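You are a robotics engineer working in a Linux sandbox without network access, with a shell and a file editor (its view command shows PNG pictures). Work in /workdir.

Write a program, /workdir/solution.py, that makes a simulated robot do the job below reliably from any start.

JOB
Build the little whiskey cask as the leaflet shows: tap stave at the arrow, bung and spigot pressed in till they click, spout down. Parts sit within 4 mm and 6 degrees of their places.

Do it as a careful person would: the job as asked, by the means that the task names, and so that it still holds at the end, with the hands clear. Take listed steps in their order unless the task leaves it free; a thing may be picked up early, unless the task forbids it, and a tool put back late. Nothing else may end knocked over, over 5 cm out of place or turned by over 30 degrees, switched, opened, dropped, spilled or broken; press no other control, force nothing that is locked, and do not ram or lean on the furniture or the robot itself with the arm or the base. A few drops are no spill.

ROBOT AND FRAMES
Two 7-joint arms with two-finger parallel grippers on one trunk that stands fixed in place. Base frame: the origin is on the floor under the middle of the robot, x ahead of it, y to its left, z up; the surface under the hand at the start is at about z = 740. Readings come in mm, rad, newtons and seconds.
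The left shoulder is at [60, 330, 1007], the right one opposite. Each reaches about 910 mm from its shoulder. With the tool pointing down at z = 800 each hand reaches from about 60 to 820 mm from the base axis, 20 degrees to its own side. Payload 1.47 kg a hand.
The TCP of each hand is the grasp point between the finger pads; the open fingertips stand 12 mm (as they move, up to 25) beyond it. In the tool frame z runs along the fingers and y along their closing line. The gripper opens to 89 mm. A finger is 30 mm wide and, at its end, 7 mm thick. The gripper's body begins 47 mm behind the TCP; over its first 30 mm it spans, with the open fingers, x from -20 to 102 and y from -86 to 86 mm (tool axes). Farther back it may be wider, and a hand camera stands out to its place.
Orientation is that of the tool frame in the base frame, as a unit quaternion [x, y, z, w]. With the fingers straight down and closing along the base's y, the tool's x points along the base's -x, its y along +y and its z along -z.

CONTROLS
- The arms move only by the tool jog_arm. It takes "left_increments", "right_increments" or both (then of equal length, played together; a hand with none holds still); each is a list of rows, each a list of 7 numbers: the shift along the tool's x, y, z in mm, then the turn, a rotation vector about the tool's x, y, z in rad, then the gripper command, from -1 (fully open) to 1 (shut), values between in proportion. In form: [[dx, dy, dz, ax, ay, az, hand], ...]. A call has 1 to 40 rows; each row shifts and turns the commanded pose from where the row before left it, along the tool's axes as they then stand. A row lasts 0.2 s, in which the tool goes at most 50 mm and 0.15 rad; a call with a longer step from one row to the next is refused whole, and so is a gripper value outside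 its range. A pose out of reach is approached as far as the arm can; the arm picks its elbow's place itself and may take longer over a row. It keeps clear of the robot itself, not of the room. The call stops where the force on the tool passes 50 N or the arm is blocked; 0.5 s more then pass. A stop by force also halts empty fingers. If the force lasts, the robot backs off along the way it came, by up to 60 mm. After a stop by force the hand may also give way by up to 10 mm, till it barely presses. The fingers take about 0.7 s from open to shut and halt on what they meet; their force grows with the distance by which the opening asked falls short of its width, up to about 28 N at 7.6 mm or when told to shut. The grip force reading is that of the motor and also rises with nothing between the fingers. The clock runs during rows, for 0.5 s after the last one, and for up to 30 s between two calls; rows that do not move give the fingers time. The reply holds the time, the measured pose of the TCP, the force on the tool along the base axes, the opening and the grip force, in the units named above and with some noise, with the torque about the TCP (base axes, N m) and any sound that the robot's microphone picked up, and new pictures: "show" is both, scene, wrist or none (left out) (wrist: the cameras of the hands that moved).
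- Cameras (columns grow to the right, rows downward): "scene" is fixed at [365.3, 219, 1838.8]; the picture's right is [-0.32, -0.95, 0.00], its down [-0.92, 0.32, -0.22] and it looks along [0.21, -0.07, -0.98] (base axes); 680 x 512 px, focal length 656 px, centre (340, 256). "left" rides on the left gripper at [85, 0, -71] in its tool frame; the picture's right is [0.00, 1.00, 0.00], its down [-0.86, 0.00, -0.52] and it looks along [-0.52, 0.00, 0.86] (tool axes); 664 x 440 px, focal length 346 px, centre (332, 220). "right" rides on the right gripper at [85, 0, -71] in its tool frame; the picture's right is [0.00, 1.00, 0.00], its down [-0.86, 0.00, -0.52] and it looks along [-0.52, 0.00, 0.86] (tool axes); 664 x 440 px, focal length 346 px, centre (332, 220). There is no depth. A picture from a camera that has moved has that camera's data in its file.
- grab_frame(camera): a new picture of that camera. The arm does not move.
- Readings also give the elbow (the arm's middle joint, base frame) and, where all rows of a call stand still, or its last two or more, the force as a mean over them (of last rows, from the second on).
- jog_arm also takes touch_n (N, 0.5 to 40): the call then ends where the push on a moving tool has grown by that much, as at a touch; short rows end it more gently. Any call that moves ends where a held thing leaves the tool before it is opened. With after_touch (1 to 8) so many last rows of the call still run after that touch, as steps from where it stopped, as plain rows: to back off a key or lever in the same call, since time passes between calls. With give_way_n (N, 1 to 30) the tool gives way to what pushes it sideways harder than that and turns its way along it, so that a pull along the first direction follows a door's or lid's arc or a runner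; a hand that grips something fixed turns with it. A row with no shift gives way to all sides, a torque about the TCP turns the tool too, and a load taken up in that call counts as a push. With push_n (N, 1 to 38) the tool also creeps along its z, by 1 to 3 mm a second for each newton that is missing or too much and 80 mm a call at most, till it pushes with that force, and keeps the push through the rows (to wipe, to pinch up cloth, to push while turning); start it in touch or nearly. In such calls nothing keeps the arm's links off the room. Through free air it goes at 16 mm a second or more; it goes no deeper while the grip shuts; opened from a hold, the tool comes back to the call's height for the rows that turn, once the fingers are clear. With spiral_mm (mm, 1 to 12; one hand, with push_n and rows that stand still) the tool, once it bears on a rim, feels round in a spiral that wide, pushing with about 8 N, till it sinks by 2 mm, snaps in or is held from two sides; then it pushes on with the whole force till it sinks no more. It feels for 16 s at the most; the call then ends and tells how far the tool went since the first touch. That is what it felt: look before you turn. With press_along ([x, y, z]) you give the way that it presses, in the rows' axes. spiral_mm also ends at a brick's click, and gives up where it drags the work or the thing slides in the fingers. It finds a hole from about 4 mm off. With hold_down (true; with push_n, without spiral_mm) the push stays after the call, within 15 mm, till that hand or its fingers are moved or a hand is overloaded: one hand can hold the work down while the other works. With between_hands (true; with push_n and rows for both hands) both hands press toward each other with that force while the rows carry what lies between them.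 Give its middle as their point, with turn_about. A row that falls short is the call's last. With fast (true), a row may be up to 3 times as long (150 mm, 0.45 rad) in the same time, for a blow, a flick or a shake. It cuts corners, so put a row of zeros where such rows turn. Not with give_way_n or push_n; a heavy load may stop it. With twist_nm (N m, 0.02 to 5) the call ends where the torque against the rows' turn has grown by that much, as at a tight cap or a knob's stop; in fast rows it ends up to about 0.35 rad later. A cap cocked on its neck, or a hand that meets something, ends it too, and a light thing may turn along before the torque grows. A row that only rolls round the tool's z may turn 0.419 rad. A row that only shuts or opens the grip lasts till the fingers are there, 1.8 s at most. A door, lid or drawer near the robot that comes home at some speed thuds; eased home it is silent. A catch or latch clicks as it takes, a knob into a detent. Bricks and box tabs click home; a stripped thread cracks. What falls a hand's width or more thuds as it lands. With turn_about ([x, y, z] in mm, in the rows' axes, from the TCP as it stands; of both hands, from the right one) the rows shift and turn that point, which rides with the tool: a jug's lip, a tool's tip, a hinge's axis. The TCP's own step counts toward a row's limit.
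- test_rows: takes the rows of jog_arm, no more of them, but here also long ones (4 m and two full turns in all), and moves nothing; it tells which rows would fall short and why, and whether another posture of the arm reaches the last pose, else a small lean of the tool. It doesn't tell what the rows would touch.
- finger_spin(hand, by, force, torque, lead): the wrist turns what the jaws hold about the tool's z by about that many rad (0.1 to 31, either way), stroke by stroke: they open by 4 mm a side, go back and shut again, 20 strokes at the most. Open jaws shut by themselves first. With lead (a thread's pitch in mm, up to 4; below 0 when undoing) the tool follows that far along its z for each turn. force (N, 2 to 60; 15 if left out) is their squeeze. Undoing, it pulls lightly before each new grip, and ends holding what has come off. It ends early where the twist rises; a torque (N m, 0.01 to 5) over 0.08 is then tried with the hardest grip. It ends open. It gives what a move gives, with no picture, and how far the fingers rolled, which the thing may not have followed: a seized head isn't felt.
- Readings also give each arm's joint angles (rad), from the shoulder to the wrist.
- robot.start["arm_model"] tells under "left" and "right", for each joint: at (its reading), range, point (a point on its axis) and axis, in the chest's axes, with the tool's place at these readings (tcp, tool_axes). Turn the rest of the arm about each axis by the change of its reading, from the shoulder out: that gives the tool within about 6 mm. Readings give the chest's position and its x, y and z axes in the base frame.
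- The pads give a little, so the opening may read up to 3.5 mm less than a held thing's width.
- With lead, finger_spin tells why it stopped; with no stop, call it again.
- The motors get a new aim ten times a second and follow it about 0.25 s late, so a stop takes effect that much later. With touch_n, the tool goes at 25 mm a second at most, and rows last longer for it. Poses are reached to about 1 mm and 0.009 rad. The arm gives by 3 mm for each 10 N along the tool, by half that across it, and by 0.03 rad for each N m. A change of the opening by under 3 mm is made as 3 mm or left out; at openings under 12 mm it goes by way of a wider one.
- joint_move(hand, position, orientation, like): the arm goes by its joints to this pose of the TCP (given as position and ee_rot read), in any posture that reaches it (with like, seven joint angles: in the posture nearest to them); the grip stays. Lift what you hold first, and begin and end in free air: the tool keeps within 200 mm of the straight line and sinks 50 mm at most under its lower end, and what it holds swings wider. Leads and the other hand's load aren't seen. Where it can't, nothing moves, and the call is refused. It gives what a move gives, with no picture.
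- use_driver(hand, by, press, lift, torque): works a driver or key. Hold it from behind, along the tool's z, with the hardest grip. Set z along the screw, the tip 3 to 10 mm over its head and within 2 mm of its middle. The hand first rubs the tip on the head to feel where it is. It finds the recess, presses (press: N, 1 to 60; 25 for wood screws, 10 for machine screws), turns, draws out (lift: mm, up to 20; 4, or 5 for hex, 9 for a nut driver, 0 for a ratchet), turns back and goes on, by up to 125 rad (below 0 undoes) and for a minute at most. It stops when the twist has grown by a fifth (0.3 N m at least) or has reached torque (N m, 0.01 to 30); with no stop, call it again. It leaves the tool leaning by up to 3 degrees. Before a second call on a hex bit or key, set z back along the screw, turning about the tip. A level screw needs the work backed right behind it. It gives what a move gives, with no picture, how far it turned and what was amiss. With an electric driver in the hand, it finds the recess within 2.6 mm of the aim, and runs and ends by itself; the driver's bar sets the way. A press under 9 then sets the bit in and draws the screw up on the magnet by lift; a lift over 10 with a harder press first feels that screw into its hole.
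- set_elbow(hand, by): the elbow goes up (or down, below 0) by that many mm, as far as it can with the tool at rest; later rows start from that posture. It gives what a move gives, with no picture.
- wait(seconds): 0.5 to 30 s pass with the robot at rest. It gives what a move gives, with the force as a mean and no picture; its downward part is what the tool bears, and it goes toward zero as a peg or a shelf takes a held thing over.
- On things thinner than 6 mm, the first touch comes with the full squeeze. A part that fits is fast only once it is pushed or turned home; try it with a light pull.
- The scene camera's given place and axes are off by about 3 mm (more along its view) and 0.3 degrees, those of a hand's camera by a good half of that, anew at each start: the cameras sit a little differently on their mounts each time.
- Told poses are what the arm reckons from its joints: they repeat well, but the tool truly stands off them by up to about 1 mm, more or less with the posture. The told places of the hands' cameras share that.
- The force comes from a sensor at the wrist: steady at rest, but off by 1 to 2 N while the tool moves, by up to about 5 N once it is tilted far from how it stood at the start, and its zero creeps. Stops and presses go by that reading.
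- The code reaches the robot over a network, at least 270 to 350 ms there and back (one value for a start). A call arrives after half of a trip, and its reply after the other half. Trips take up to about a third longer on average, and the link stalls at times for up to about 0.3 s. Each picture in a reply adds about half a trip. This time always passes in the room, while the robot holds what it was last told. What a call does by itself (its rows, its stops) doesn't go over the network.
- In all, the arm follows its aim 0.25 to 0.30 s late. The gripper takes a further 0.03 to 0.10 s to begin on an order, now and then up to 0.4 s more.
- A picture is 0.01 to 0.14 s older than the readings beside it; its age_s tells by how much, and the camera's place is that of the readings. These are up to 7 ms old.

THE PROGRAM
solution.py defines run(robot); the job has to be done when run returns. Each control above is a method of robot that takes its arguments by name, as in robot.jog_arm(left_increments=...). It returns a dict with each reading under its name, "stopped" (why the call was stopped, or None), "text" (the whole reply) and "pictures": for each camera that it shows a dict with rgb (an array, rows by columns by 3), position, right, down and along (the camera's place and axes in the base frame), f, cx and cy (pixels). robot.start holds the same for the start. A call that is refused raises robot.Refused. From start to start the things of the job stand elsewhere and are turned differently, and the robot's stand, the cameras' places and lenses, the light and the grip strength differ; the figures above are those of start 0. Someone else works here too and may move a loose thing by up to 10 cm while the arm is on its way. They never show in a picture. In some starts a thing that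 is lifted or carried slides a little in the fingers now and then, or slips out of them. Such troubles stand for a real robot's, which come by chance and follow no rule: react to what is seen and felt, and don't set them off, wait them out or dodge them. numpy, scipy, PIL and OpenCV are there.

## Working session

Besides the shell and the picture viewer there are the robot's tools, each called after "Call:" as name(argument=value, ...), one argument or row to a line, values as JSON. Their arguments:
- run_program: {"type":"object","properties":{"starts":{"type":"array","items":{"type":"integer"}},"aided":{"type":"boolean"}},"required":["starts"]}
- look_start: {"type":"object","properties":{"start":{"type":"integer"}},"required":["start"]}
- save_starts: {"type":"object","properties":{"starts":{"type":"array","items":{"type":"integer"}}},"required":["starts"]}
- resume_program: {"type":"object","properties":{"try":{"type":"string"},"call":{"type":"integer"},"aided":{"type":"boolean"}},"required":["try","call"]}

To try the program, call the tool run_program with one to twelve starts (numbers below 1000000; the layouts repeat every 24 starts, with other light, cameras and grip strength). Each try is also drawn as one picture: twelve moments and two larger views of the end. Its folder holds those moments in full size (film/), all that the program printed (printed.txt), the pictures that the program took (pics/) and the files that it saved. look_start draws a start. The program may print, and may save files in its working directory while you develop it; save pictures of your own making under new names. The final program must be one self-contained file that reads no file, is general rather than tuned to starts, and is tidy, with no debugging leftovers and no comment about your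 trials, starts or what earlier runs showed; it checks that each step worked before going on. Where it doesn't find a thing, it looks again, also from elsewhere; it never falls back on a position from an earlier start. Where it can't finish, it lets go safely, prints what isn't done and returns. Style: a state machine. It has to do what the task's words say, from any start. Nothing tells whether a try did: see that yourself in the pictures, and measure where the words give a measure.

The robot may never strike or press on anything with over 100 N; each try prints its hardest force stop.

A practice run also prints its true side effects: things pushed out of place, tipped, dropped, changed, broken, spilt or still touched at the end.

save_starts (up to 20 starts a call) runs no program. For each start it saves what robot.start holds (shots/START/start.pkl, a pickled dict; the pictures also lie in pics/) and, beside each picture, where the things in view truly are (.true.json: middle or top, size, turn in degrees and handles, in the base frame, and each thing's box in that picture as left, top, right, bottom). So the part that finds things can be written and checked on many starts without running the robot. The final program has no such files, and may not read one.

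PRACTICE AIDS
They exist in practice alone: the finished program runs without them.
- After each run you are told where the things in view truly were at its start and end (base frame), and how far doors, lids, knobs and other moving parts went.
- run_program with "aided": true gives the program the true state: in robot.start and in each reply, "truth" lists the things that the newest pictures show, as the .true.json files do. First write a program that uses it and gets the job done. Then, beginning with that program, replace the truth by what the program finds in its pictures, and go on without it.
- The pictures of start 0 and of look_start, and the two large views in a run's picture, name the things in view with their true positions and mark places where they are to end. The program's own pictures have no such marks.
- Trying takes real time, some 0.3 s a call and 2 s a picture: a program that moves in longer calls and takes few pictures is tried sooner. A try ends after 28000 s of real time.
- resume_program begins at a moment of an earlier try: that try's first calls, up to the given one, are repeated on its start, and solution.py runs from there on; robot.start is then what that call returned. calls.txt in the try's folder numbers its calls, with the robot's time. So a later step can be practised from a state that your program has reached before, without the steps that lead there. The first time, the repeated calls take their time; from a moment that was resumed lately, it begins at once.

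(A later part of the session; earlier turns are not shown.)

```bash
cd /workdir; cat src/80_job.py
```

```text
# ---------------------------------------------------------------- the job

SURVEY_SHIFTS = [(0, 0), (-45, 40), (35, -45), (-40, -45), (30, 50)]


class Job(Planner):
    """The state machine: each state is a method that gives the name of the next."""

    def __init__(self, robot):
        super().__init__(robot)
        self.hand, self.thing, self.plan, self.action = self.left, None, None, None
        self.surveys, self.calibrated = 0, False
        self.moves = self.troubles = 0  # since the last part went in
        self.bung_home = False

    def step(self, state):
        try:
            return getattr(self, state)()
        except Trouble as trouble:
            print(f"{state}: {trouble}")
            self.troubles += 1
            return "recover" if self.troubles < 12 else "give_up"

    def onward(self):
        if BUNG_STEP in self.built and not self.bung_home:
            return "press_bung"
        return "inspect" if self.due is None else "choose"

    def build_in(self, step, thing):
        self.built[step] = thing
        self.moves = self.troubles = 0
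        return self.onward()

    # ------------------------------------------------------------ finding and taking

    def survey(self):
        """Looks over the whole bench, each time from other places."""
        shift = SURVEY_SHIFTS[self.surveys % len(SURVEY_SHIFTS)]
        self.surveys += 1
        views = {arm: self.sweep(arm, shift) for arm in (self.right, self.left)}
        both = views[self.left] + views[self.right]
        self.forget_moved(both)
        self.find_fixed(both)
        if "stand" not in self.fixed or "leaflet" not in self.fixed:
            raise Trouble("the stand or the leaflet isn't in sight")
        missing = self.find_loose(both)
        self.set_bounds()
        if self.calibrated and STEPS[self.due or 0] in missing and not self.all_of(STEPS[self.due or 0]):
            self.search_cask(missing, both)
        if not self.calibrated:
            self.move_stand(self.set_up_camera(self.left, views[self.left]))
            self.set_up_camera(self.right, views[self.right])
            self.calibrated = True
            for thing in self.things:
                if thing is not self.fixed["stand"]:
                    self.refit(thing, views[self.left if thing.middle[1] > 0 else self.right], 0.2)
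            self.find_loose(both)
            self.set_bounds()
        for thing, step in itertools.product(list(self.loose), range(len(STEPS))):
            limits = (2 if step == SPIGOT_STEP else 4, 0.1)
            if STEPS[step] == thing.kind.name and step not in self.built and (self.misplaced(step, thing) < limits).all():
                self.loose.remove(thing)
                self.built[step] = thing
        return self.onward()

    def choose(self):
        self.moves += 1
        if self.moves > 20:
            return "give_up"
        move = self.next_move()
        if move is None:
            raise Trouble(f"no {STEPS[self.due]} can be taken")
        self.hand, self.thing, self.plan, self.action = move
        return "approach"

    def approach(self):
        """Looks at the thing from the side and from over it, and plans anew on what shows."""
        arm, thing = self.hand, self.thing
        if arm.crowded([self.action.posture]):
            self.park(arm.other)
        views = [v for v in [self.side_view(arm, thing, [(self.action.above @ CAMERA)[:3, 3]])] if v]
        for look in range(3):
            self.go(arm, self.action.posture, [self.action.poses[k] for k in (0, -2, -1)])
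            views.append(arm.snap())
            if not self.refit(thing, views):
                self.loose.remove(thing)
                raise Trouble(f"the {thing.kind.name} isn't where it was")
            for other in [*self.loose, *self.fixed.values()] * (look == 0):
                if other not in (thing, self.fixed["stand"]) and norm(other.middle - thing.middle) < 190 and not self.recheck(other, views):
                    raise Trouble(f"the {other.kind.name} isn't where it was")
            self.action = self.plan()
            if self.action is None:
                return "choose"
            if np.dot(apart(arm.tool, self.action.above), (1, 100)) < 25:
                break
        else:
            self.go(arm, self.action.posture, [self.action.poses[k] for k in (0, -2, -1)])
        return "take" if isinstance(self.action, Grasp) else "slide"

    def take(self):
        arm, thing, grasp = self.hand, self.thing, self.action
        tool = grasp.poses[0]
        arm.failures.append(tool)
        arm.opening = grasp.opening
        arm.move(grasp.above, stride=10)
        arm.grip(grasp.opening)
        arm.move(backed(tool, 36), stride=20, exact=True)
        if arm.feel(tool, stride=5) > 2.5:
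            raise Trouble(f"the fingers met something on the way to the {thing.kind.name}")
        arm.grip(0)
        if not -4.5 < arm.width - grasp.width < 2.5:
            arm.grip(grasp.opening)
            raise Trouble(f"the {thing.kind.name} isn't between the fingers as it should be")
        self.loose.remove(thing)
        arm.held, arm.held_width = Thing(thing.kind, inv(squared(thing.kind, grasp.pose))), grasp.width
        if not self.lift(thing, *grasp.poses):
            arm.held = None
            arm.grip(grasp.opening)
            arm.trail = [backed(arm.tool, 75)]
            raise Trouble(f"the {thing.kind.name} doesn't come free")
        arm.failures.pop()
        return "set_" + thing.kind.family if grasp.final else "set_down"

    def lift(self, thing, tool, free, lifted):
        """Lifts the load, and gives whether it came alone; a stave that leans in a socket is stood up first, or it jams there."""
        arm, rest = self.hand, self.hand.force[2]
        foot = pose(apply(thing.pose, -55 * Z))
        socketed = thing.kind.family == "stave" and thing.tilt < 0.2 and foot[2, 3] > TABLE + 10.5
        for share in (0.7, 1.2, 0.3) if socketed else (0,):
            motion = foot @ nudged(SAME, np.r_[0, 0, 0, share * np.cross(thing.pose[:3, 2], Z)]) @ inv(foot)
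            arm.trail = [lifted, motion @ free]
            for poses in (line(arm.aim, motion @ tool, 3) + line(motion @ tool, motion @ free, 6), line(motion @ free, lifted, 25)):
                if arm.jog(poses) or rest - arm.force[2] > 2.2:
                    arm.jog(line(arm.aim, motion @ tool, 6))
                    break
            else:
                return True
        return False

    def slide(self):
        """Pushes the thing along with the fingertips, or presses them on it and draws it along."""
        arm, thing, slide = self.hand, self.thing, self.action
        start, *path, away = slide.poses
        arm.opening = slide.opening
        arm.move(slide.above, stride=10)
        arm.grip(slide.opening)
        arm.failures.append(start)
        if slide.pushed:
            arm.move(line(slide.above, start, 1)[-22], stride=15, exact=True)
            if arm.feel(start, touch=4) > 1.5:
                raise Trouble(f"the fingertips met something behind the {thing.kind.name}")
            way = unit(slide.shift)
            thing.pose = shifted(thing.pose, way * max(0, norm(slide.shift) - arm.feel(path[0], touch=6, stride=4)))
            clear = shifted(arm.tool, -RUN_UP * way)
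        else:
            arm.move(shifted(start, 9 * Z), stride=15, exact=True)
            if not 0.5 < arm.feel(shifted(start, -7 * Z), touch=3, stride=1.5) < 13:
                raise Trouble(f"the fingertips don't meet the {thing.kind.name} as they should")
            first = arm.aim
            arm.press(-Z, 5, [t @ inv(start) @ first for t in path])
            thing.pose, clear = slide.goal, shifted(arm.tool, 12 * Z)
        arm.trail = [shifted(away, (arm.tool - path[-1])[:3, 3]), clear]
        arm.retreat()
        views = [arm.snap()]
        views += [v for v in [self.side_view(arm, thing, [views[0].eye])] if v]
        if not self.refit(thing, views):
            self.loose.remove(thing)
            raise Trouble(f"the {thing.kind.name} didn't slide as it should")
        return "choose"

    # ------------------------------------------------------------ setting parts in

    def both_views(self):
        return [self.hand.other.snap(), self.hand.snap()]

    def carry(self, ways):
        """Brings the load to the start of the best of the ways, under the other hand's eye; gives that way's poses."""
        arm, tool = self.hand, inv(self.hand.held.pose)
        if arm.other.post is not None:
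            self.watch(arm.other)
        stand = self.stand
        _, q, poses = self.best_way(arm, self.room(arm, alone=True), tool, arm.held_width, ways(tool))
        if q is None:
            raise Trouble(f"there is no way on with the {arm.held.kind.name} as it is held")
        self.go(arm, q, [t @ tool for t in poses[1:]])
        if arm.other.post is None:
            self.watch(arm.other)
        if self.stand is not stand:
            raise Trouble("the stand has moved")
        return poses

    def sighted(self, shape, t, views, shown, slack=(2, 2, 1, 1e-3, 1e-3, 0.01)):
        """The motion that takes a shape from its pose to where the views show it, if they do."""
        seen, share, total = fit(shape, t, views, slack, screens=self.screens(*shown))
        return seen @ inv(t) if share > 0.3 and total > 15 else SAME

    def hold_at(self, t, stride=20.0):
        self.hand.move(t @ inv(self.hand.held.pose), stride, exact=True)

    def feel_to(self, t, touch=5.0, stride=3.0):
        return self.hand.feel(t @ inv(self.hand.held.pose), touch, stride)

    def work_in(self, t, enough, width=3):
        """Feels the load toward a pose; where it catches more than enough short of that, feels round for the way in."""
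        arm, way = self.hand, unit((t - self.hand.load.pose)[:3, 3])
        if self.feel_to(t, touch=5, stride=2) > enough:
            arm.press(way, 9, spiral_mm=width)
        if (t - arm.load.pose)[:3, 3] @ way > enough:
            raise Trouble(f"the {arm.held.kind.name} doesn't go in")

    def poke(self, arm, point, way):
        """Sets the shut fingertips of an empty hand against a point of the cask; gives the tool's pose for that point."""
        arm.grip(0)
        q, tool = self.plan_poke(arm, point, way, alone=not arm.other.held)
        if arm.other.held:
            arm.travel(self.room(arm), q)
        else:
            self.go(arm, q, [tool])
        arm.move(shifted(tool, -9 * way), stride=10, exact=True)
        if not 0.5 < arm.feel(shifted(tool, 9 * way), touch=3, stride=1.5) < 17:
            raise Trouble(f"the {arm.side} fingertips don't meet the cask as they should")
        return tool

    def hold_cask(self, arm):
        """Presses the cask down by its bung; where the other arm bars that, stands behind it as a stop."""
        try:
            self.poke(arm, apply(self.built[BUNG_STEP].pose, 15 * Z), -Z)
        except Trouble:
            arm.retreat()
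            self.poke(arm, apply(self.place(IRON_STEP), (-60.5, 0, 6)), self.stand[:3, 0])
        else:
            for force in (12, 22, 32):
                arm.press(-Z, force, hold_down=True)

    def let_go(self, play, back=50):
        """Opens the fingers by play and draws the hand back; gives the thing as it was left."""
        arm, thing = self.hand, self.hand.load
        arm.held = None
        arm.grip(arm.held_width + play)
        arm.trail = [backed(arm.aim, back)]
        arm.retreat()
        return thing

    def set_down(self):
        """Sets the load on the bench, to be taken anew."""
        arm = self.hand
        goal = self.carry(lambda tool: self.ways_down(arm, arm.load))[-1]
        for height in (8, 3):
            self.check_load(arm, self.both_views())
            self.hold_at(shifted(goal, height * Z))
        self.feel_to(shifted(goal, -0.8 * Z), touch=3, stride=1)
        thing = self.let_go(20 if arm.held.kind.size > 100 else 10)
        thing.laid = thing.tilt > 1
        self.loose.append(thing)
        if not self.refit(thing, self.both_views()):
            self.loose.remove(thing)
            raise Trouble(f"the {thing.kind.name} didn't stay as it was set down")
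        return "choose"

    def set_stave(self):
        """Down beside its neighbours, in toward the middle just over the rim, and down into the groove."""
        arm, step = self.hand, self.due
        start, low, slot = self.carry(functools.partial(self.ways_in, step))
        self.check_load(arm, self.both_views())
        self.hold_at(start)
        if self.feel_to(low, stride=5) > 3:
            raise Trouble("the stave met something on its way down")
        views = self.both_views()
        self.check_load(arm, views)
        slot = self.sighted(STAND, self.stand, views[1:], [self.fixed["stand"]]) @ slot
        self.hold_at(slot @ pose((0, 5, 21)), stride=3)
        self.feel_to(slot @ pose((0, 0.5, 20.5)), touch=6, stride=1.5)
        self.work_in(slot @ pose(-1.2 * Z), 4, width=2)
        return self.confirm(step, self.let_go(10), (5, 0.09))

    def confirm(self, step, thing, limits=(3.5, 0.09)):
        """Checks by eye that the part sits in its place."""
        self.built[step] = thing
        if not self.refit(thing, self.both_views(), 0.3) or (self.misplaced(step, thing) > limits).any():
            del self.built[step]
            raise Trouble(f"the {thing.kind.name} isn't in its place")
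        if step < BUNG_STEP or self.bung_home:
            thing.pose = self.place(step)
        return self.build_in(step, thing)

    def centre_over(self, end, height, shape, t, shown):
        """Brings the load to a height over its end pose, going by how both cameras see it and its target."""
        for _ in range(2):
            views = self.both_views()
            self.check_load(self.hand, views)
            goal = self.sighted(shape, t, views, shown) @ end
            self.hold_at(shifted(goal, height * Z), stride=10)
        return goal

    def set_hoop(self):
        """Level and centred over the staves; from there it slides down to its ledge."""
        step, staves = self.due, [self.built[k] for k in range(8)]
        end = self.carry(functools.partial(self.ways_in, step))[-1]
        end = self.centre_over(end, 7, CASK, self.stand, staves)
        if self.feel_to(end, touch=3, stride=1.5) > 3:
            raise Trouble("the hoop doesn't go over the staves")
        hoop = self.let_go(16)
        hoop.pose = self.place(step)
        return self.confirm(step, hoop)

    def set_head(self):
        staves = [self.built[k] for k in range(8)]
        end = self.carry(functools.partial(self.ways_in, HEAD_STEP))[-1]
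        end = self.centre_over(end, 14, CASK, self.stand, staves)
        self.work_in(shifted(end, -1.5 * Z), 4.5)
        return self.confirm(HEAD_STEP, self.let_go(16))

    def set_bung(self):
        """Stands the bung in the head's hole; it is pressed home afterwards."""
        head = self.built[HEAD_STEP]
        end = self.carry(functools.partial(self.ways_in, BUNG_STEP))[-1]
        rise = (end - self.place(BUNG_STEP))[2, 3]
        end = pose(apply(head.pose, (HEAD_TOP + rise) * Z), end[:3, :3])
        end = self.centre_over(end, 19 - rise, HEAD, head.pose, [head])
        self.hand.clicked = False
        self.work_in(end, 9.5 - rise)
        self.bung_home = self.hand.clicked
        return self.confirm(BUNG_STEP, self.let_go(12), (10, 0.2))

    def set_spigot(self):
        """Pushes the spigot into the tap stave's boss, while the other hand holds the cask down."""
        arm = self.hand
        end = self.carry(functools.partial(self.ways_in, SPIGOT_STEP))[-1]
        for _ in range(2):
            views = self.both_views()
            self.check_load(arm, views)
            goal = self.sighted(TAP_STAVE, self.place(0), views, [self.built[0]]) @ end
            self.hold_at(goal @ pose(-22 * X), stride=10)
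        arm.clicked = False
        for aside in [np.zeros(3), *ring(1.4, 0, 6), *ring(2.6, 0, 9)]:
            aim = goal @ pose((0, aside[1], aside[0]))
            self.hold_at(aim @ pose(-21 * X), stride=5)
            if self.feel_to(aim, touch=4, stride=2) < 11:
                break
        else:
            raise Trouble("the spigot doesn't find its hole")
        self.hold_cask(arm.other)
        if not arm.shove(goal[:3, 0], 22):
            raise Trouble("the spigot doesn't click")
        self.built[SPIGOT_STEP] = Thing(arm.held.kind, self.place(SPIGOT_STEP))
        self.let_go(10)
        arm.other.retreat()
        return self.onward()

    def press_bung(self):
        """Pushes the bung down with the fingertips till it clicks."""
        arm, bung = self.hand, self.built[BUNG_STEP]
        if self.troubles and (not self.refit(bung, self.close_views(arm, bung), 0.3) or self.misplaced(BUNG_STEP, bung)[0] > 16):
            del self.built[BUNG_STEP]
            raise Trouble("the bung is no longer in its hole")
        arm.clicked = False
        tool = self.poke(arm, apply(bung.pose, 15 * Z), -Z)
        clicked = arm.shove(-Z, 16)
        bung.pose = shifted(bung.pose, Z * (arm.tool - tool)[2, 3])
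        arm.retreat()
        if not clicked and (self.troubles < 2 or self.misplaced(BUNG_STEP, bung)[0] > 3):
            raise Trouble("the bung doesn't click")
        self.bung_home = True
        return self.build_in(BUNG_STEP, Thing(bung.kind, self.place(BUNG_STEP)))

    def close_views(self, arm, thing):
        views = []
        for _ in range(2):
            views += [v for v in [self.side_view(arm, thing, [v.eye for v in views])] if v]
        return views

    def inspect(self):
        """Looks the finished cask over from both sides, and takes the hands away."""
        views = []
        for arm in (self.right, self.left):
            self.park(arm.other)
            self.watch(arm)
            views.append(arm.snap())
        self.park(self.left)
        doubtful = [part.kind.name for part in self.built.values() if not self.recheck(part, views)]
        print("The cask is built." if not doubtful else "The cask is built, but these don't show clearly: " + ", ".join(doubtful))
        return "done"

    # ------------------------------------------------------------ when something goes wrong

    def recover(self):
        """Back into free air; then once more with what is held, or on with a new look at the bench."""
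        for arm in (self.left, self.right):
            arm.held = arm.held if arm.holds else None
            arm.retreat()
        if not self.hand.held:
            return "survey"
        if self.troubles < 3 and self.action.final:
            return "set_" + self.hand.held.kind.family
        return "set_down" if self.troubles % 2 else "unload"

    def unload(self):
        """Lowers the load on a free spot till it touches, however it is held, and lets go."""
        arm = self.hand
        room = self.room(arm, alone=True)
        for place, _, _ in sorted(self.free_spots(arm, arm.load), key=lambda spot: -min(spot[2], 90)):
            for spin in SPINS:
                tool = pose(np.r_[place, TABLE + arm.held.kind.size + 45], spin[:3, :3] @ frame(-Z, X))
                low = shifted(tool, -(arm.held.kind.size + 18) * Z)
                q, _ = arm.posture(room, tool, [low])
                if q is not None and room.body(low, WIDE) > 8:
                    self.go(arm, q, [low])
                    arm.feel(low, touch=3, stride=5)
                    self.let_go(20)
                    return "survey"
        raise Trouble(f"there is no place to put the {arm.held.kind.name}")

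    def give_up(self):
        for way_out_of_it in (self.recover, lambda: self.hand.held and self.unload(), lambda: self.park(self.hand)):
            try:
                way_out_of_it()
            except Trouble as trouble:
                print(trouble)
        left = [name for step, name in enumerate(STEPS) if step not in self.built or step == BUNG_STEP and not self.bung_home]
        print("Not done:", ", ".join(left) or "the last check")
        return "done"


def run(robot):
    job, state = Job(robot), "survey"
    while state != "done":
        state = job.step(state)
```

```bash
cd /workdir; cat dev/debug.py dev/build.py tmp/st.py tmp/dry.py tmp/ed.py tmp/sm.sh tmp/lg.sh
```

```text
# ---- development hooks (not part of the final program)
import os, pickle, sys, time, traceback
np.set_printoptions(precision=2, suppress=True, linewidth=200)
LOG = open("log.txt", "w", buffering=1)
DBG = dict(calls=0, n=0, job=None, t0=time.time())
CONF = eval(open("/workdir/dev/conf.txt").read())
import builtins; _print = builtins.print
def log(*a): _print("[%d]" % DBG["calls"], *a, file=LOG)
def deg(step): return (np.array(step) * [1, 1, 1, 57.3, 57.3, 57.3]).round(1)
def overlay(tag, views, things):
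    ims = []
    for v in views[-4:]:
        im = cv2.resize((255 * (v.rgb[..., ::-1] / 255.) ** .7).astype(np.uint8), None, fx=2, fy=2, interpolation=cv2.INTER_CUBIC)
        for n, th in enumerate(things):
            k, w = v.shown_edges(th.kind.shape, th.pose)
            for p in (v.project(apply(th.pose, th.kind.shape.points[k])) + .5) * 2 - .5:
                cv2.circle(im, tuple(np.round(p).astype(int).tolist()), 1, [(0, 255, 0), (255, 0, 255), (255, 255, 0)][n % 3], -1)
        u = np.clip(v.project(things[0].middle) * 2 - 280, 0, v.size * 2 - 560).astype(int)
        ims.append(im[u[1]:u[1] + 560, u[0]:u[0] + 560])
    name = "d%03d_%s.jpg" % (DBG["calls"], tag.replace(" ", "_"))
    cv2.imwrite(name, np.hstack(ims))
def wrap(cls, name):
    def deco(f):
        old = getattr(cls, name)
        setattr(cls, name, lambda self, *a, **k: f(old, self, *a, **k))
    return deco
@wrap(View, "__init__")
def _(old, self, picture, *a, **k):
    old(self, picture, *a, **k); self.rgb = picture["rgb"]
@wrap(Arm, "snap")
def _(old, self):
    DBG["calls"] += 1; v = old(self); v.call = DBG["calls"]
    pickle.dump(dict(lens=(v.f, *(v.centre + 0.5)), told=v.told, pose=v.pose, tool=self.tool, width=self.width, screens=v.screens, side=self.side,
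                     held=self.held and (self.held.kind.name, self.held.pose), png=cv2.imencode(".png", v.rgb)[1]), open("v%03d.pkl" % DBG["calls"], "wb"))
    return v
def terr(thing):
    T = [t for t in DBG.get("truth", []) if thing.kind.family in t["name"].split()]
    if not T: return ""
    t = min(T, key=lambda t: norm(thing.middle - t["centre"]))
    return "ERR %s" % (thing.middle - t["centre"]).round(1)
class Spy:
    def __init__(self, robot): self.r = robot
    def __getattr__(self, n): return getattr(self.r, n)
    def grab_frame(self, **k):
        r = self.r.grab_frame(**k)
        if "truth" in r: DBG["truth"] = r["truth"] + [t for t in DBG.get("new", []) if not any(u["name"] == t["name"] and norm(np.subtract(u["centre"], t["centre"])) < 15 for u in r["truth"])]; DBG["new"] = r["truth"]
        return r
@wrap(Arm, "call")
def _(old, self, control, **k):
    r = old(self, control, **k)
    DBG["calls"] += 1
    extra = ["%s=%s" % (k, r[k]) for k in r if k.startswith(("heard", "the ", "stops so"))]
    log("  ", self.side[0], control[:4], len(k.get(self.side + "_increments", [])), "T" if "touch_n" in k else "", self.tool[:3, 3].round(1), "w", self.width, "F", self.force, "t", r["t"],
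        *(["STOP", "touch" if "as much as was asked" in r["stopped"] else r["stopped"].split("): ")[-1][:60]] if r["stopped"] else []), *extra)
    return r
@wrap(Arm, "feel")
def _(old, self, *a, **k):
    left = old(self, *a, **k); log("feel left %.1f" % left); return left
@wrap(Bench, "refit")
def _(old, self, thing, views, *a, **k):
    before = thing.pose; ok = old(self, thing, views, *a, **k)
    log("refit", thing.kind.name, ok, "%.2f" % thing.score, thing.middle.round(1), "tilt %.1f" % np.degrees(thing.tilt), deg(offset(before, thing.pose)), terr(thing))
    if len(views) < 5: overlay("refit", views, [thing])
    return ok
@wrap(Bench, "check_load")
def _(old, self, arm, views):
    before = arm.held.pose
    try: old(self, arm, views)
    finally:
        log("load %.2f" % arm.held.score, deg(offset(before, arm.held.pose)), terr(arm.load)); overlay("load", views, [arm.load])
@wrap(Bench, "set_up_camera")
def _(old, self, arm, views):
    t = old(self, arm, views); log("camera", arm.side, deg(offset(SAME, arm.mount) * [1, 1, 1, 10, 10, 10]), "told", deg(offset(CAMERA, arm.camera)), "stand", t[:3, 3], np.degrees(bearing(t[:3, 0]))); return t
@wrap(Bench, "find_loose")
def _(old, self, views):
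    m = old(self, views); log("missing", m, "strays", len(self.strays))
    for t in self.things: log("  ", t.kind.name, "%.2f" % t.score, t.middle.round(), "tilt %.0f" % np.degrees(t.tilt))
    return m
@wrap(Bench, "recheck")
def _(old, self, thing, views, *a):
    before = thing.pose; ok = old(self, thing, views, *a)
    if not ok or np.dot(apart(before, thing.pose), (1, 60)) > 1.5:
        log("recheck", thing.kind.name, ok, thing.middle.round(), deg(offset(before, thing.pose)))
        if not ok: overlay("recheck", views, [thing])
    return ok
@wrap(Bench, "move_stand")
def _(old, self, t):
    log("stand moved", deg(offset(self.stand, t))); old(self, t)
@wrap(Job, "sighted")
def _(old, self, shape, t, views, *a, **k):
    m = old(self, shape, t, views, *a, **k); log("sighted", m is not SAME, deg(offset(t, m @ t))); return m
@wrap(Job, "confirm")
def _(old, self, step, thing, *a, **k):
    ok = False
    try: r = old(self, step, thing, *a, **k); ok = True; return r
    finally: log("CONFIRM", step, "ok" if ok else "BAD", terr(Thing(thing.kind, self.place(step))), "stand", terr(self.fixed["stand"]))
def describe(job):
    a, th = job.action, job.thing
    s = "%s %s %s tilt %.0f cost %.1f " % (job.hand.side, th.kind.name, th.middle.round(), np.degrees(th.tilt), a.cost)
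    if isinstance(a, Grasp): return s + "final %d width %.1f open %.1f at %s way %s down %.0f" % (a.final, a.width, a.opening, a.pose[:3, 3].round(1), a.pose[:3, 2], np.degrees(np.arccos(-a.poses[0][2, 2])))
    return s + "SLIDE %s %s" % ("push" if a.pushed else "drag", deg(offset(th.pose, a.goal)))
@wrap(Job, "take")
def _(old, self): log("TAKE", describe(self)); return old(self)
@wrap(Job, "slide")
def _(old, self): log("TAKE", describe(self)); return old(self)
def print(*a): log("PRINT", *a); _print(*a)
KEEP = ("bounds", "side", "strays", "surveys", "calibrated", "moves", "troubles", "bung_home")
def dump(job, state):
    pack = lambda t: (t.kind.name, t.pose, t.score)
    d = {k: getattr(job, k) for k in KEEP}; d["bounds"] = None; d["hand"] = job.hand.side; d["final"] = getattr(job.action, "final", None); d["reading"] = {k: v for k, v in job.left.reading.items() if k not in ("pictures", "truth", "heard")}
    arms = {a.side: (a.camera, a.mount, a.post, a.aim, a.opening, a.held and pack(a.held), a.held_width) for a in (job.left, job.right)}
    pickle.dump((state, DBG["calls"], d, arms, [pack(t) for t in job.fixed.values()], [pack(t) for t in job.loose], {k: pack(t) for k, t in job.built.items()}), open("state%04d.pkl" % DBG["calls"], "wb"))
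def restore(job, name):
    state, DBG["calls"], d, arms, fixed, loose, built = pickle.load(open(name, "rb"))
    un = lambda p: Thing(KINDS[p[0]], p[1], p[2])
    job.left.reading.update(d.pop("reading")); job.hand = getattr(job, d.pop("hand")); job.action = Grasp(SAME, 0, 0, d.pop("final"))
    job.__dict__.update(d); job.fixed = {p[0]: un(p) for p in fixed}; job.loose = [un(p) for p in loose]; job.built = {k: un(p) for k, p in built.items()}
    job.set_bounds()
    for a in (job.left, job.right):
        a.camera, a.mount, a.post, a.aim, a.opening, held, a.held_width = arms[a.side]; a.held = held and un(held)
    return state
def run(robot):
    start = robot.start
    if start["t"] < 0.1: CONF["resume"] = None
    if isinstance(CONF.get("resume"), list):
        files = ["/workdir/runs/%s/state%04d.pkl" % r for r in CONF["resume"]]
        CONF["resume"] = min(files, key=lambda f: abs(pickle.load(open(f, "rb"))[2]["reading"]["t"] - start["t"]))
        log("RESUME", CONF["resume"], start["t"])
    real = dict(start)
    if CONF.get("resume"):
        robot.start = start = {**pickle.load(open(CONF["resume"], "rb"))[2]["reading"], "pictures": {s: dict(position=np.zeros(3), along=Z, right=X) for s in ("left", "right")}}
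    job, state = Job(Spy(robot)), "survey"
    if CONF.get("resume"): state = restore(job, CONF["resume"]); state = CONF.get("state", state)
    steps = 0
    try:
        if CONF.get("exp"):
            exec(open("/workdir/dev/exp.py").read(), globals()); state = exp(job, robot, real, state) or "done"
        while state != "done" and steps < CONF.get("steps", 9999) and state != CONF.get("until") and len(job.built) < CONF.get("built", 99) and job.troubles < CONF.get("troubles", 99):
            if state not in ("approach", "take", "slide") and job.calibrated: dump(job, state)
            log("STATE", state, "built", len(job.built), "real %.0f" % (time.time() - DBG["t0"]))
            state = job.step(state); steps += 1
        dump(job, state)
    except Exception:
        log(traceback.format_exc()); _print(traceback.format_exc()[-500:])
    log("END", state, "built", len(job.built), "real %.0f" % (time.time() - DBG["t0"]))
    _print("END", state, "built", len(job.built), "calls", DBG["calls"])
import glob,sys
def source(upto='99'):
    return ''.join(open(f).read() for f in sorted(glob.glob('/workdir/src/[0-9]*.py')) if f.split('/')[-1][:2]<=upto)
if __name__=='__main__':
    s=source().rstrip('\n')+'\n'
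    for f in sys.argv[1:]: s+='\n\n'+open(f).read().replace('eval(open("/workdir/dev/conf.txt").read())',open('/workdir/dev/conf.txt').read().strip())
    open('/workdir/solution.py','w').write(s); print(len(s.splitlines()),'lines')
"""load a dumped state into a dry job"""
from dry import *
def state(run,n):
    r=Fake();j=Job(r);r.job=j;r.state=None
    st,_,d,arms,fixed,loose,built=pickle.load(open('/workdir/runs/%s/state%04d.pkl'%(run,n),'rb'));un=lambda p:Thing(KINDS[p[0]],p[1],p[2])
    j.left.reading.update(d.pop("reading")); j.hand=getattr(j,d.pop("hand")); j.action=Grasp(SAME,0,0,d.pop("final"))
    j.__dict__.update(d); j.bung_home=d.get("bung_home",12 in built); j.fixed={p[0]:un(p) for p in fixed}; j.loose=[un(p) for p in loose]; j.built={k:un(p) for k,p in built.items()}
    j.set_bounds()
    for a in (j.left,j.right):
        a.camera,a.mount,a.post,a.aim,a.opening,held,a.held_width=arms[a.side][:7]; a.held=held and un(held)
    return j,st
def view(run,n):
    d=pickle.load(open('/workdir/runs/%s/v%03d.pkl'%(run,n),'rb'));t=d['told'];rgb=cv2.imdecode(d['png'],1)
    c=d.get('lens') or LENS(run,d['side'])
    v=View(dict(position=t[:3,3],along=t[:3,2],right=t[:3,0],rgb=rgb,f=c[0],cx=c[1],cy=c[2]),inv(t)@d['pose'],[d['screens']]);v.rgb=rgb;v.d=d
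    return v
def LENS(run,side):
    import json
    for f in sorted(glob.glob('/workdir/runs/%s/pics/*%s*.json'%(run,side))):
        c=json.load(open(f));return c['f'],c['cx'],c['cy']
def views(run,a,b):
    ns=sorted(int(os.path.basename(f)[1:-4]) for f in glob.glob('/workdir/runs/%s/v*.pkl'%run));return [view(run,n) for n in ns if a<=n<=b]
def states(run): return sorted(int(os.path.basename(f)[5:-4]) for f in glob.glob('/workdir/runs/%s/state*.pkl'%run))
"""kinematic dry run of the state machine with perfect perception"""
from lib import *
import _all, os, traceback
class Fake:
    Refused=ValueError
    def __init__(s):
        s.start=pickle.load(open('/workdir/shots/0/start.pkl','rb')); s.n=0
    def out(s,a,stopped=None): s.n+=1; return dict(text='',stopped=stopped)
    def jog_arm(s,**k):
        a=s.job.left if 'left_increments' in k else s.job.right;t=a.aim;q=a.q
        for r in k[a.side+'_increments']:
            assert norm(np.array(r[:3]))<=50 and norm(np.array(r[3:6]))<=0.15
            b=t@pose(r[:3],Rotation.from_rotvec(r[3:6]).as_matrix())
            for u in line(t,b,15):
                q2=a.chain.follow(q,u)
                if q2 is None: put(a,q);return s.out(a,'unreachable')
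                q=q2
            t=b;w=(1-r[6])*WIDE/2
        put(a,q,t);a.reading[a.side+'_width']=w if w>1 else (a.held_width if a.held else getattr(s.job.action,'width',0) if s.state=='take' else 0)
        if s.state in('press_bung','set_spigot') and len(k[a.side+'_increments'])==1 and abs(norm(np.array(k[a.side+'_increments'][0][:3]))-2)<1e-3: return dict(heard='snap',stopped=None)
        if s.state=='slide' and s.job.action.pushed: return s.out(a)
        if 'touch_n' in k and w<1 and not a.held: a.reading[a.side+'_position']=t[:3,3]-9*unit(t[:3,:3]@np.array(r[:3]));return s.out(a,'touch')
        if 'touch_n' in k and s.state=='slide': a.reading[a.side+'_position']=t[:3,3]+7*Z;return s.out(a,'touch')
        if 'push_n' in k and s.state!='slide': return dict(heard='snap',stopped=None)
        return s.out(a)
    def joint_move(s,hand,position,orientation,like):
        a=getattr(s.job,hand);put(a,np.array(like));return s.out(a)
def put(a,q,t=None):
    t=a.chain.tool(q) if t is None else t;a.reading.update({a.side+'_joint angles':q,a.side+'_position':t[:3,3],a.side+'_ee_rot':Rotation.from_matrix(t[:3,:3]).as_quat()})
class V: 
    def __init__(s,a): s.eye=(a.tool@CAMERA)[:3,3]
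Arm.snap=lambda s:V(s)
def refit(s,th,*a,**k):
    if s.left.robot.state=='slide' or s.left.robot.state=='set_down':
        drop=-s.room(s.left,[th],alone=True,bounded=False).buried(th.skin).max();th.pose=shifted(th.pose,-max(drop,0)*Z)
    if s.left.robot.state in('set_bung','press_bung','set_spigot'):
        k=[k for k,t in s.built.items() if t is th]
        if k: th.pose=s.place(k[0])
    return True
if not os.environ.get('SEE'):
    Bench.refit=refit;Bench.recheck=lambda *a,**k:True;Bench.check_load=lambda *a:None;Job.sighted=lambda *a,**k:SAME
    _all.refined=lambda kind,t,*a,**k:Thing(kind,t,1.0);_all.calibrate=lambda *a,**k:(None,SAME)
SPIGOT_SEAT=pose((6.7,24.8,34.6))
def make(lay):
    r=Fake();j=Job(r);r.job=j;r.state=None
    f=sorted(glob.glob('/workdir/tmp/dump/%d.pkl'%lay))
    if f:
        state,_,d,arms,fixed,loose,built=pickle.load(open(f[0],'rb'));un=lambda p:Thing(KINDS[p[0]],p[1],p[2])
        j.fixed={p[0]:un(p) for p in fixed};j.loose=[un(p) for p in loose];j.strays=d['strays']
    else:
        mount,K=pickle.load(open('k%d.pkl'%lay,'rb'))
        for n,t in K:
            if n in('stand','rack','holder'): j.fixed[n]=Thing(KINDS[n],t)
            elif n=='bung':
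                if abs(t[2,2])<.95: t=pose(t[:3,3],frame(t[:3,2],np.cross(Z,t[:3,2])))
                j.loose.append(Thing(KINDS[n],t))
        s=tr(lay,'brass spigot')[0];sp=pose(np.r_[s['centre'][:2],774.6],about(2,rad(s['yaw']+90)))@pose((4.8,0,0))
        j.loose.append(Thing(KINDS['spigot'],sp));j.fixed['holder']=Thing(KINDS['holder'],sp@inv(SPIGOT_SEAT))
        j.fixed['leaflet']=Thing(KINDS['leaflet'],pickle.load(open('lf%d.pkl'%lay,'rb')))
        for n,tn in(('head','cask head'),('iron hoop',)*2,('copper hoop',)*2,('brass hoop',)*2): j.loose.append(Thing(KINDS[n],pose(np.r_[tr(lay,tn)[0]['centre'][:2],740])))
        T=tr(lay,'oak stave')+tr(lay,'tap stave');F=pickle.load(open('s%d.pkl'%lay,'rb'))
        for x in T:
            f=min(F,key=lambda f:norm(f[:3,3]-x['centre']))
            if norm(f[:3,3]-x['centre'])<5: j.loose.append(Thing(KINDS[x['name']],f))
    j.set_bounds();j.calibrated=True
    for a in(j.left,j.right):
        put(a,a.chain.postures(pose((420,430*np.sign(a.chain.shoulder[1]),1030),frame(.3*X-Z,X)))[0][0]);a.aim=a.tool
    return j
def skip(j,upto):
    for k in range(upto):
        if k not in j.built:
            j.built[k]=Thing(KINDS[STEPS[k]],j.place(k))
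            for t in j.all_of(STEPS[k])[:1]: j.loose.remove(t)
def dry(lay,first=0,last=14):
    j=make(lay);skip(j,first);s='%2d'%lay;t0=time.time();state='choose';bad=0
    while state not in('done','inspect') and (len(j.built)<last or state=='press_bung'):
        j.left.robot.state=state
        if state=='choose' and not j.all_of(STEPS[j.due]): skip(j,j.due+1);s+=' -';state=j.onward();continue
        if state in('take','slide'):
            a=j.action;s+=' %s%s%s%.1f'%('R' if j.hand is j.right else '',j.thing.kind.family[:2] if j.thing.kind.family!='stave' else '',('P' if a.pushed else 'D') if state=='slide' else '!' if a.final else '~',a.cost)
        try: state=getattr(j,state)()
        except Trouble as e:
            s+=' [%s: %s %s]'%(state,e,[(t.middle.round().tolist(),round(np.degrees(t.tilt))) for t in j.all_of(STEPS[j.due or 0])] if state=='choose' else '');bad+=1
            pickle.dump((j.fixed and [(t.kind.name,t.pose) for t in j.things]),open('stuck%d.pkl'%lay,'wb'))
            for a in(j.left,j.right): a.held=None;a.trail=[];put(a,a.chain.postures(pose((420,430*np.sign(a.chain.shoulder[1]),1030),frame(.3*X-Z,X)))[0][0]);a.aim=a.tool;a.post=None
            if state=='press_bung': j.bung_home=True
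            else: skip(j,j.due+1)
            state=j.onward()
        except Exception: print(traceback.format_exc()[-900:]);break
        if state=='give_up': s+=' GIVE UP';break
    print(s,'%.0fs %d calls'%(time.time()-t0,j.left.robot.n),flush=True);return j
if __name__=='__main__':
    for lay in map(int,sys.argv[3:]): dry(lay,int(sys.argv[1]),int(sys.argv[2]))
def sub(f, a, b, n=1):
    f = f if '/' in f else '/workdir/src/' + f + ('' if f.endswith('.py') else '.py')
    s = open(f).read()
    assert s.count(a) >= 1 and (n == 0 or s.count(a) == n), (f, s.count(a), a[:70])
    open(f, 'w').write(s.replace(a, b))
def between(f, a, z, b):
    """replace from the start of a up to (not including) z"""
    f = f if '/' in f else '/workdir/src/' + f + ('' if f.endswith('.py') else '.py')
    s = open(f).read()
    assert s.count(a) == 1, (f, s.count(a), a[:70])
    i = s.index(a); j = s.index(z, i + len(a)) if z else len(s)
    open(f, 'w').write(s[:i] + b + s[j:])
# sm.sh RUN... : short story of runs
for r in "$@"; do echo "== $r"; python3 - /workdir/runs/$r/log.txt <<'P'
import re,sys,os
out=[]
for l in open(sys.argv[1]):
    l=re.sub(r' +',' ',l.rstrip()).replace('[ ','[').replace(' ]',']'); l=re.sub(r'\.([] ])',r'\1',l)
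    m=re.match(r'\[(\d+)\] (\w+) ?(.*)',l)
    if not m:
        if 'Error' in l or 'solution.py' in l: out.append('\n'+l)
        continue
    n,k,t=m.groups()
    if k=='TAKE':
        g=re.match(r'(\w)\w+ (.*?) \[(\d+) (-?\d+) (\d+)\] tilt (\d+) cost (\S+) (.*)',t)
        out.append(' %s:%s%s(%s,%s%s c%s)'%(n,g[1].upper(),{'oak stave':'','tap stave':'tap'}.get(g[2],g[2].split()[0]),g[3],g[4],' t'+g[6] if int(g[6])>5 else '',g[7].split('.')[0])+('S' if 'SLIDE' in t else '' if 'final 1' in t else '~'))
    elif k=='CONFIRM': out.append(' =>'+(t if os.environ.get('E') else ' '.join(t.split()[:2]).replace(' ok',''))+('\n' if os.environ.get('E') else ''))
    elif k in('PRINT','END','NO') or t.startswith("['") and k=='missing': out.append('\n  [%s] %s\n'%(n,t[:110] if k=='PRINT' else k+' '+t[:80]))
    elif k=='stand' and t.startswith('moved') and int(n)>45: out.append(' [%s stand %s]'%(n,t))
print(re.sub(r'\n+','\n',''.join(out)).strip())
P
done
# lg.sh RUN FROM TO [all]
f=/workdir/runs/$1/log.txt
awk -v a=$2 -v b=$3 -v all=$4 '{n=substr($1,2,length($1)-2)+0} n>=a && n<=b && (all!="" || $0 !~ /^\[[0-9]*\]    [lr] j/ || $0 ~ /STOP [^t]/) && $0 !~ /STATE (approach|take|choose)/' $f | sed 's/  */ /g; s/\[ /[/g; s/ \]/]/g' | cut -c1-${W:-170}
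```

```bash
cd /workdir; cat src/30_find.py | head -140; grep -n "^def \|^class \|    def " src/20_view.py src/30_find.py
```

```text
# ---------------------------------------------------------------- finding things

ANY = (-9, 9)
OAK = ((0.055, 0.5), (-0.08, 9), ANY)
PALE_OAK = ((0.035, 0.25), (-0.1, 0.25), ANY)
GREY = ((-9, -0.06), (-9, -0.15), (-9, 1.6))
UMBER = ((-0.11, 0.14), (-9, -0.07), (-9, 1.6))
PAPER = ((-9, -0.04), (-9, -0.1), (0.6, 9))
IRON = ((-9, 0.08), (-9, 0.15), ANY, (-9, 0.8))
COPPER = ((0.15, 9), (0.03, 9), ANY)
BRASS = ((-0.1, 0.3), (0.22, 9), ANY)
BOSS_BRASS = ((-0.1, 0.3), (0.4, 9), ANY)
LABEL = ((-0.2, 0.3), (0.12, 9), ANY)
WALNUT = ((0.04, 0.4), (-9, -0.02), ANY)
QUARTERS = [turn(2, k * np.pi / 2) for k in range(4)]


class Kind:
    """What a thing looks like: its shape, a rough outline for searching, and points of its core with their colour.

    rests are the poses in which it stands on the bench; a loose thing may also lie any other way.
    """

    def __init__(self, name, shape, rough, colour, core, rests=(SAME,), flips=(SAME,), loose=True, cell=4.0):
        self.name, self.shape, self.rough, self.colour = name, shape, rough, colour
        self.core, self.rests, self.flips = np.array(core, np.float32), np.array(rests), flips
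        self.loose, self.cell = loose, cell
        self.family = name.split()[-1]
        self.round = self.family in ("hoop", "head", "bung")
        self.slack = FREE if loose else FLAT
        self.box = np.array([shape.corners.min(0), shape.corners.max(0)])
        self.size = norm(self.box[1] - self.box[0])

    def skin(self):
        """Points all over the surface, closely enough spaced to keep a finger clear of it."""
        return surface_points(self.shape.quads, 2.0 if self.size < 400 else 7.0)

    def dots(self):
        """Fewer of them, enough for the gripper's body and the arm."""
        return thinned(self.skin, 6.0)

    def tree(self):
        return cKDTree(self.skin)


class Thing:
    """A thing of a kind at a pose, with the share of its edges that the pictures bore out."""

    def __init__(self, kind, t, score=0.0):
        self.kind, self.pose, self.score = kind, t, score
        self.laid = False  # whether the robot has laid it down where it is

    @property
    def middle(self):
        return apply(self.pose, self.kind.box.mean(0))

    @property
    def quads(self):
        return self.kind.shape.placed(self.pose)

    @property
    def core(self):
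        return apply(self.pose, self.kind.core)

    @property
    def skin(self):
        return apply(self.pose, self.kind.skin)

    @property
    def dots(self):
        return apply(self.pose, self.kind.dots)

    @property
    def tilt(self):
        return np.arccos(np.clip(self.pose[2, 2], -1, 1))


def surface_points(quads, spacing):
    points = []
    for a, b, c, d in quads:
        u, v = grid(*(np.linspace(0, 1, int(length / spacing) + 2)
                      for length in (max(norm(b - a), norm(c - d)), max(norm(d - a), norm(c - b))))).T[..., None]
        points.append((a + (b - a) * u) * (1 - v) + (d + (c - d) * u) * v)
    return thinned(np.concatenate(points), spacing / 2)


def thinned(points, cell):
    return points[np.unique(np.floor(points / cell).astype(np.int64) @ (1, 4099, 4099 ** 2), return_index=True)[1]]


def quads_of(things):
    return np.concatenate([np.zeros((0, 4, 3))] + [thing.quads for thing in things])


def hoop_kind(name, radius, colour):
    return Kind(name, Shape(hoop_rings(radius), spacing=7), Shape(hoop_rings(radius, 16), spacing=25), colour,
                ring(radius - 1.2, 6.3, 12), cell=3.0)


def stave_kind(name, shape):
    return Kind(name, shape, Shape(block((-20.5, 20.5), (-7.5, 3.5), (-62.5, 62.5)), spacing=18), OAK,
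                grid((-13, 13), [-2], (-54, 54, 0, -27, 27)),
                rests=[pose(8.5 * Z, about(0, np.pi / 2)), pose(6 * Z, about(0, -np.pi / 2)), pose(65 * Z)],
                flips=(SAME, turn(1, np.pi), pose(-4 * Y) @ turn(2, np.pi), pose(-4 * Y) @ turn(0, np.pi)))


KINDS = {kind.name: kind for kind in (
    Kind("stand", STAND, Shape(block((-69, 94), (-69, 69), (10, 11)), lathe([(45.9, 41), (45.9, 41.6)], 8), spacing=16), GREY,
         np.r_[grid((-60, 60, 84), (-58, 58), [11]), ring(55, 38, 6)], flips=QUARTERS, loose=False, cell=6.0),
    Kind("rack", RACK, Shape(block((-100, 100), (-106, 106), (5, 6)),
                             *(block((x - 11, x + 11), (y - 26, y + 26), (20, 21)) for x, y in SOCKETS), spacing=30), UMBER,
         grid((-88, 88, -40, 40), (-94, 94, -30, 30), [6]), flips=QUARTERS, loose=False, cell=6.0),
    Kind("holder", HOLDER, Shape(block((-29.5, 29.5), (-49.5, 49.5), (4, 5)), lathe([(8.5, 21), (8.5, 22)], 8) - 28 * Y, spacing=10),
         UMBER, grid((-23, 23), (-43, 43, 0), [5]), flips=(SAME, turn(2, np.pi)), loose=False),
    Kind("leaflet", LEAFLET, LEAFLET, PAPER,
         [(-96 + 0.581 * (z - 4), y, z) for z in (9, 70, 130) for y in (-204, 204, 0)], loose=False, cell=6.0),
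    stave_kind("oak stave", STAVE),
    stave_kind("tap stave", TAP_STAVE),
    hoop_kind("iron hoop", 60.5, IRON),
    hoop_kind("copper hoop", 57.8, COPPER),
    hoop_kind("brass hoop", 55.2, BRASS),
    Kind("head", HEAD, Shape(lathe([(52.4, 9), (52.4, 14), (15.9, 14), (15.9, 28.3), (8, 28.3), (8, 25)], 12), spacing=27), PALE_OAK,
         np.r_[ring(43, 11, 8), ring(13, 12, 3)], rests=[SAME, pose(28.3 * Z, about(0, np.pi))], flips=(SAME, pose(22 * Z) @ turn(0, np.pi))),
    Kind("bung", BUNG, Shape(lathe([(7.4, -13.5), (7.4, 0), (11.7, 0), (11.7, 14)], 8), spacing=7), WALNUT,
         np.r_[ring(8, 4, 3), ring(-8, 10, 3)],
         rests=[pose(11.7 * Z, about(0, np.pi / 2)), pose(15 * Z, about(0, np.pi)), pose(22 * Z)],
         flips=(SAME, turn(0, np.pi), pose(14 * Z) @ turn(0, np.pi)), cell=2.5),
    Kind("spigot", SPIGOT, Shape(block((-27, 0), (-7.3, 7.3), (-7.2, 7.2)), block((0, 17), (-3.6, 3.6), (-3.6, 3.6)),
                                 block((-26, -5), (-2.7, 2.7), (14, 21)), spacing=7), BRASS,
         [(-22, 0, 0), (12, 0, 0), (-5, 4, -2), (-5, -4, -2), (-20, 4, -2), (-20, -4, -2)],
         rests=[pose(35 * Z), pose(7.8 * Z, about(0, np.pi / 2)), pose(7.8 * Z, about(0, -np.pi / 2))],
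         flips=[turn(0, k * np.pi / 2) for k in range(4)], cell=2.5),
)}


class Hull:
    """The cells of a box that have the kind's colour in all views in which no known stave hides them."""
src/20_view.py:4:def sample(image, uv):
src/20_view.py:14:def blur(image, sigma):
src/20_view.py:18:def camera_pose(picture):
src/20_view.py:22:class View:
src/20_view.py:25:    def __init__(self, picture, mount=np.eye(4), screens=(), bench=None):
src/20_view.py:53:    def misfit(self, colour):
src/20_view.py:65:    def nearness(self):
src/20_view.py:76:    def bench_colour(self, smooth, red, yellow):
src/20_view.py:86:    def eye(self):
src/20_view.py:89:    def doubt(self, point):
src/20_view.py:94:    def project(self, points):
src/20_view.py:98:    def inside(self, uv, border=3):
src/20_view.py:101:    def hidden(self, points, quads, depth=1.5):
src/20_view.py:115:    def mask(self, quads, grow=0):
src/20_view.py:123:    def shown_edges(self, shape, t, screens=None, bare=False):
src/20_view.py:133:    def across(self, points, tangents, offsets):
src/20_view.py:142:    def pulls(self, shape, t, shown, reach):
src/20_view.py:158:    def agreement(self, shape, t, shown):
src/20_view.py:173:def best_step(parts, prior, home, reach):
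src/20_view.py:186:def fit(shape, t, views, slack=FREE, reaches=(5, 3, 2, 1.2, 1), screens=None, axes=np.eye(3)):
src/20_view.py:206:def calibrate(shape, t, views, mount, screens, slack=FLAT, tool=None):
src/30_find.py:18:class Kind:
src/30_find.py:24:    def __init__(self, name, shape, rough, colour, core, rests=(SAME,), flips=(SAME,), loose=True, cell=4.0):
src/30_find.py:35:    def skin(self):
src/30_find.py:40:    def dots(self):
src/30_find.py:45:    def tree(self):
src/30_find.py:49:class Thing:
src/30_find.py:52:    def __init__(self, kind, t, score=0.0):
src/30_find.py:57:    def middle(self):
src/30_find.py:61:    def quads(self):
src/30_find.py:65:    def core(self):
src/30_find.py:69:    def skin(self):
src/30_find.py:73:    def dots(self):
src/30_find.py:77:    def tilt(self):
src/30_find.py:81:def surface_points(quads, spacing):
src/30_find.py:90:def thinned(points, cell):
src/30_find.py:94:def quads_of(things):
src/30_find.py:98:def hoop_kind(name, radius, colour):
src/30_find.py:103:def stave_kind(name, shape):
src/30_find.py:139:class Hull:
src/30_find.py:142:    def __init__(self, kind, views, low, high, known=(), crowded=False):
src/30_find.py:160:    def layers(kind, view, known):
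src/30_find.py:169:    def explain(self, kind, views, known):
src/30_find.py:185:    def solid_points(self):
src/30_find.py:190:    def at(self, points):
src/30_find.py:196:def seed_poses(kind, hull, random, count):
src/30_find.py:215:def merit(kind, p, r, views):
src/30_find.py:243:def best_apart(p, scores, cell, each, most):
src/30_find.py:253:def likely_poses(kind, views, hull, random, most):
src/30_find.py:281:def gap(kind, a, b):
src/30_find.py:286:def colour_share(colour, points, views, screens):
src/30_find.py:296:def refined(kind, t, views, screens, slack=None, axes=np.eye(3), tint=0.0):
src/30_find.py:308:def settled(kind, t, views, screens, tint=0.0):
src/30_find.py:326:def overlap(a, b):
src/30_find.py:331:def find(kind, views, low, high, known=(), most=1, least=0.5, crowded=False):
```

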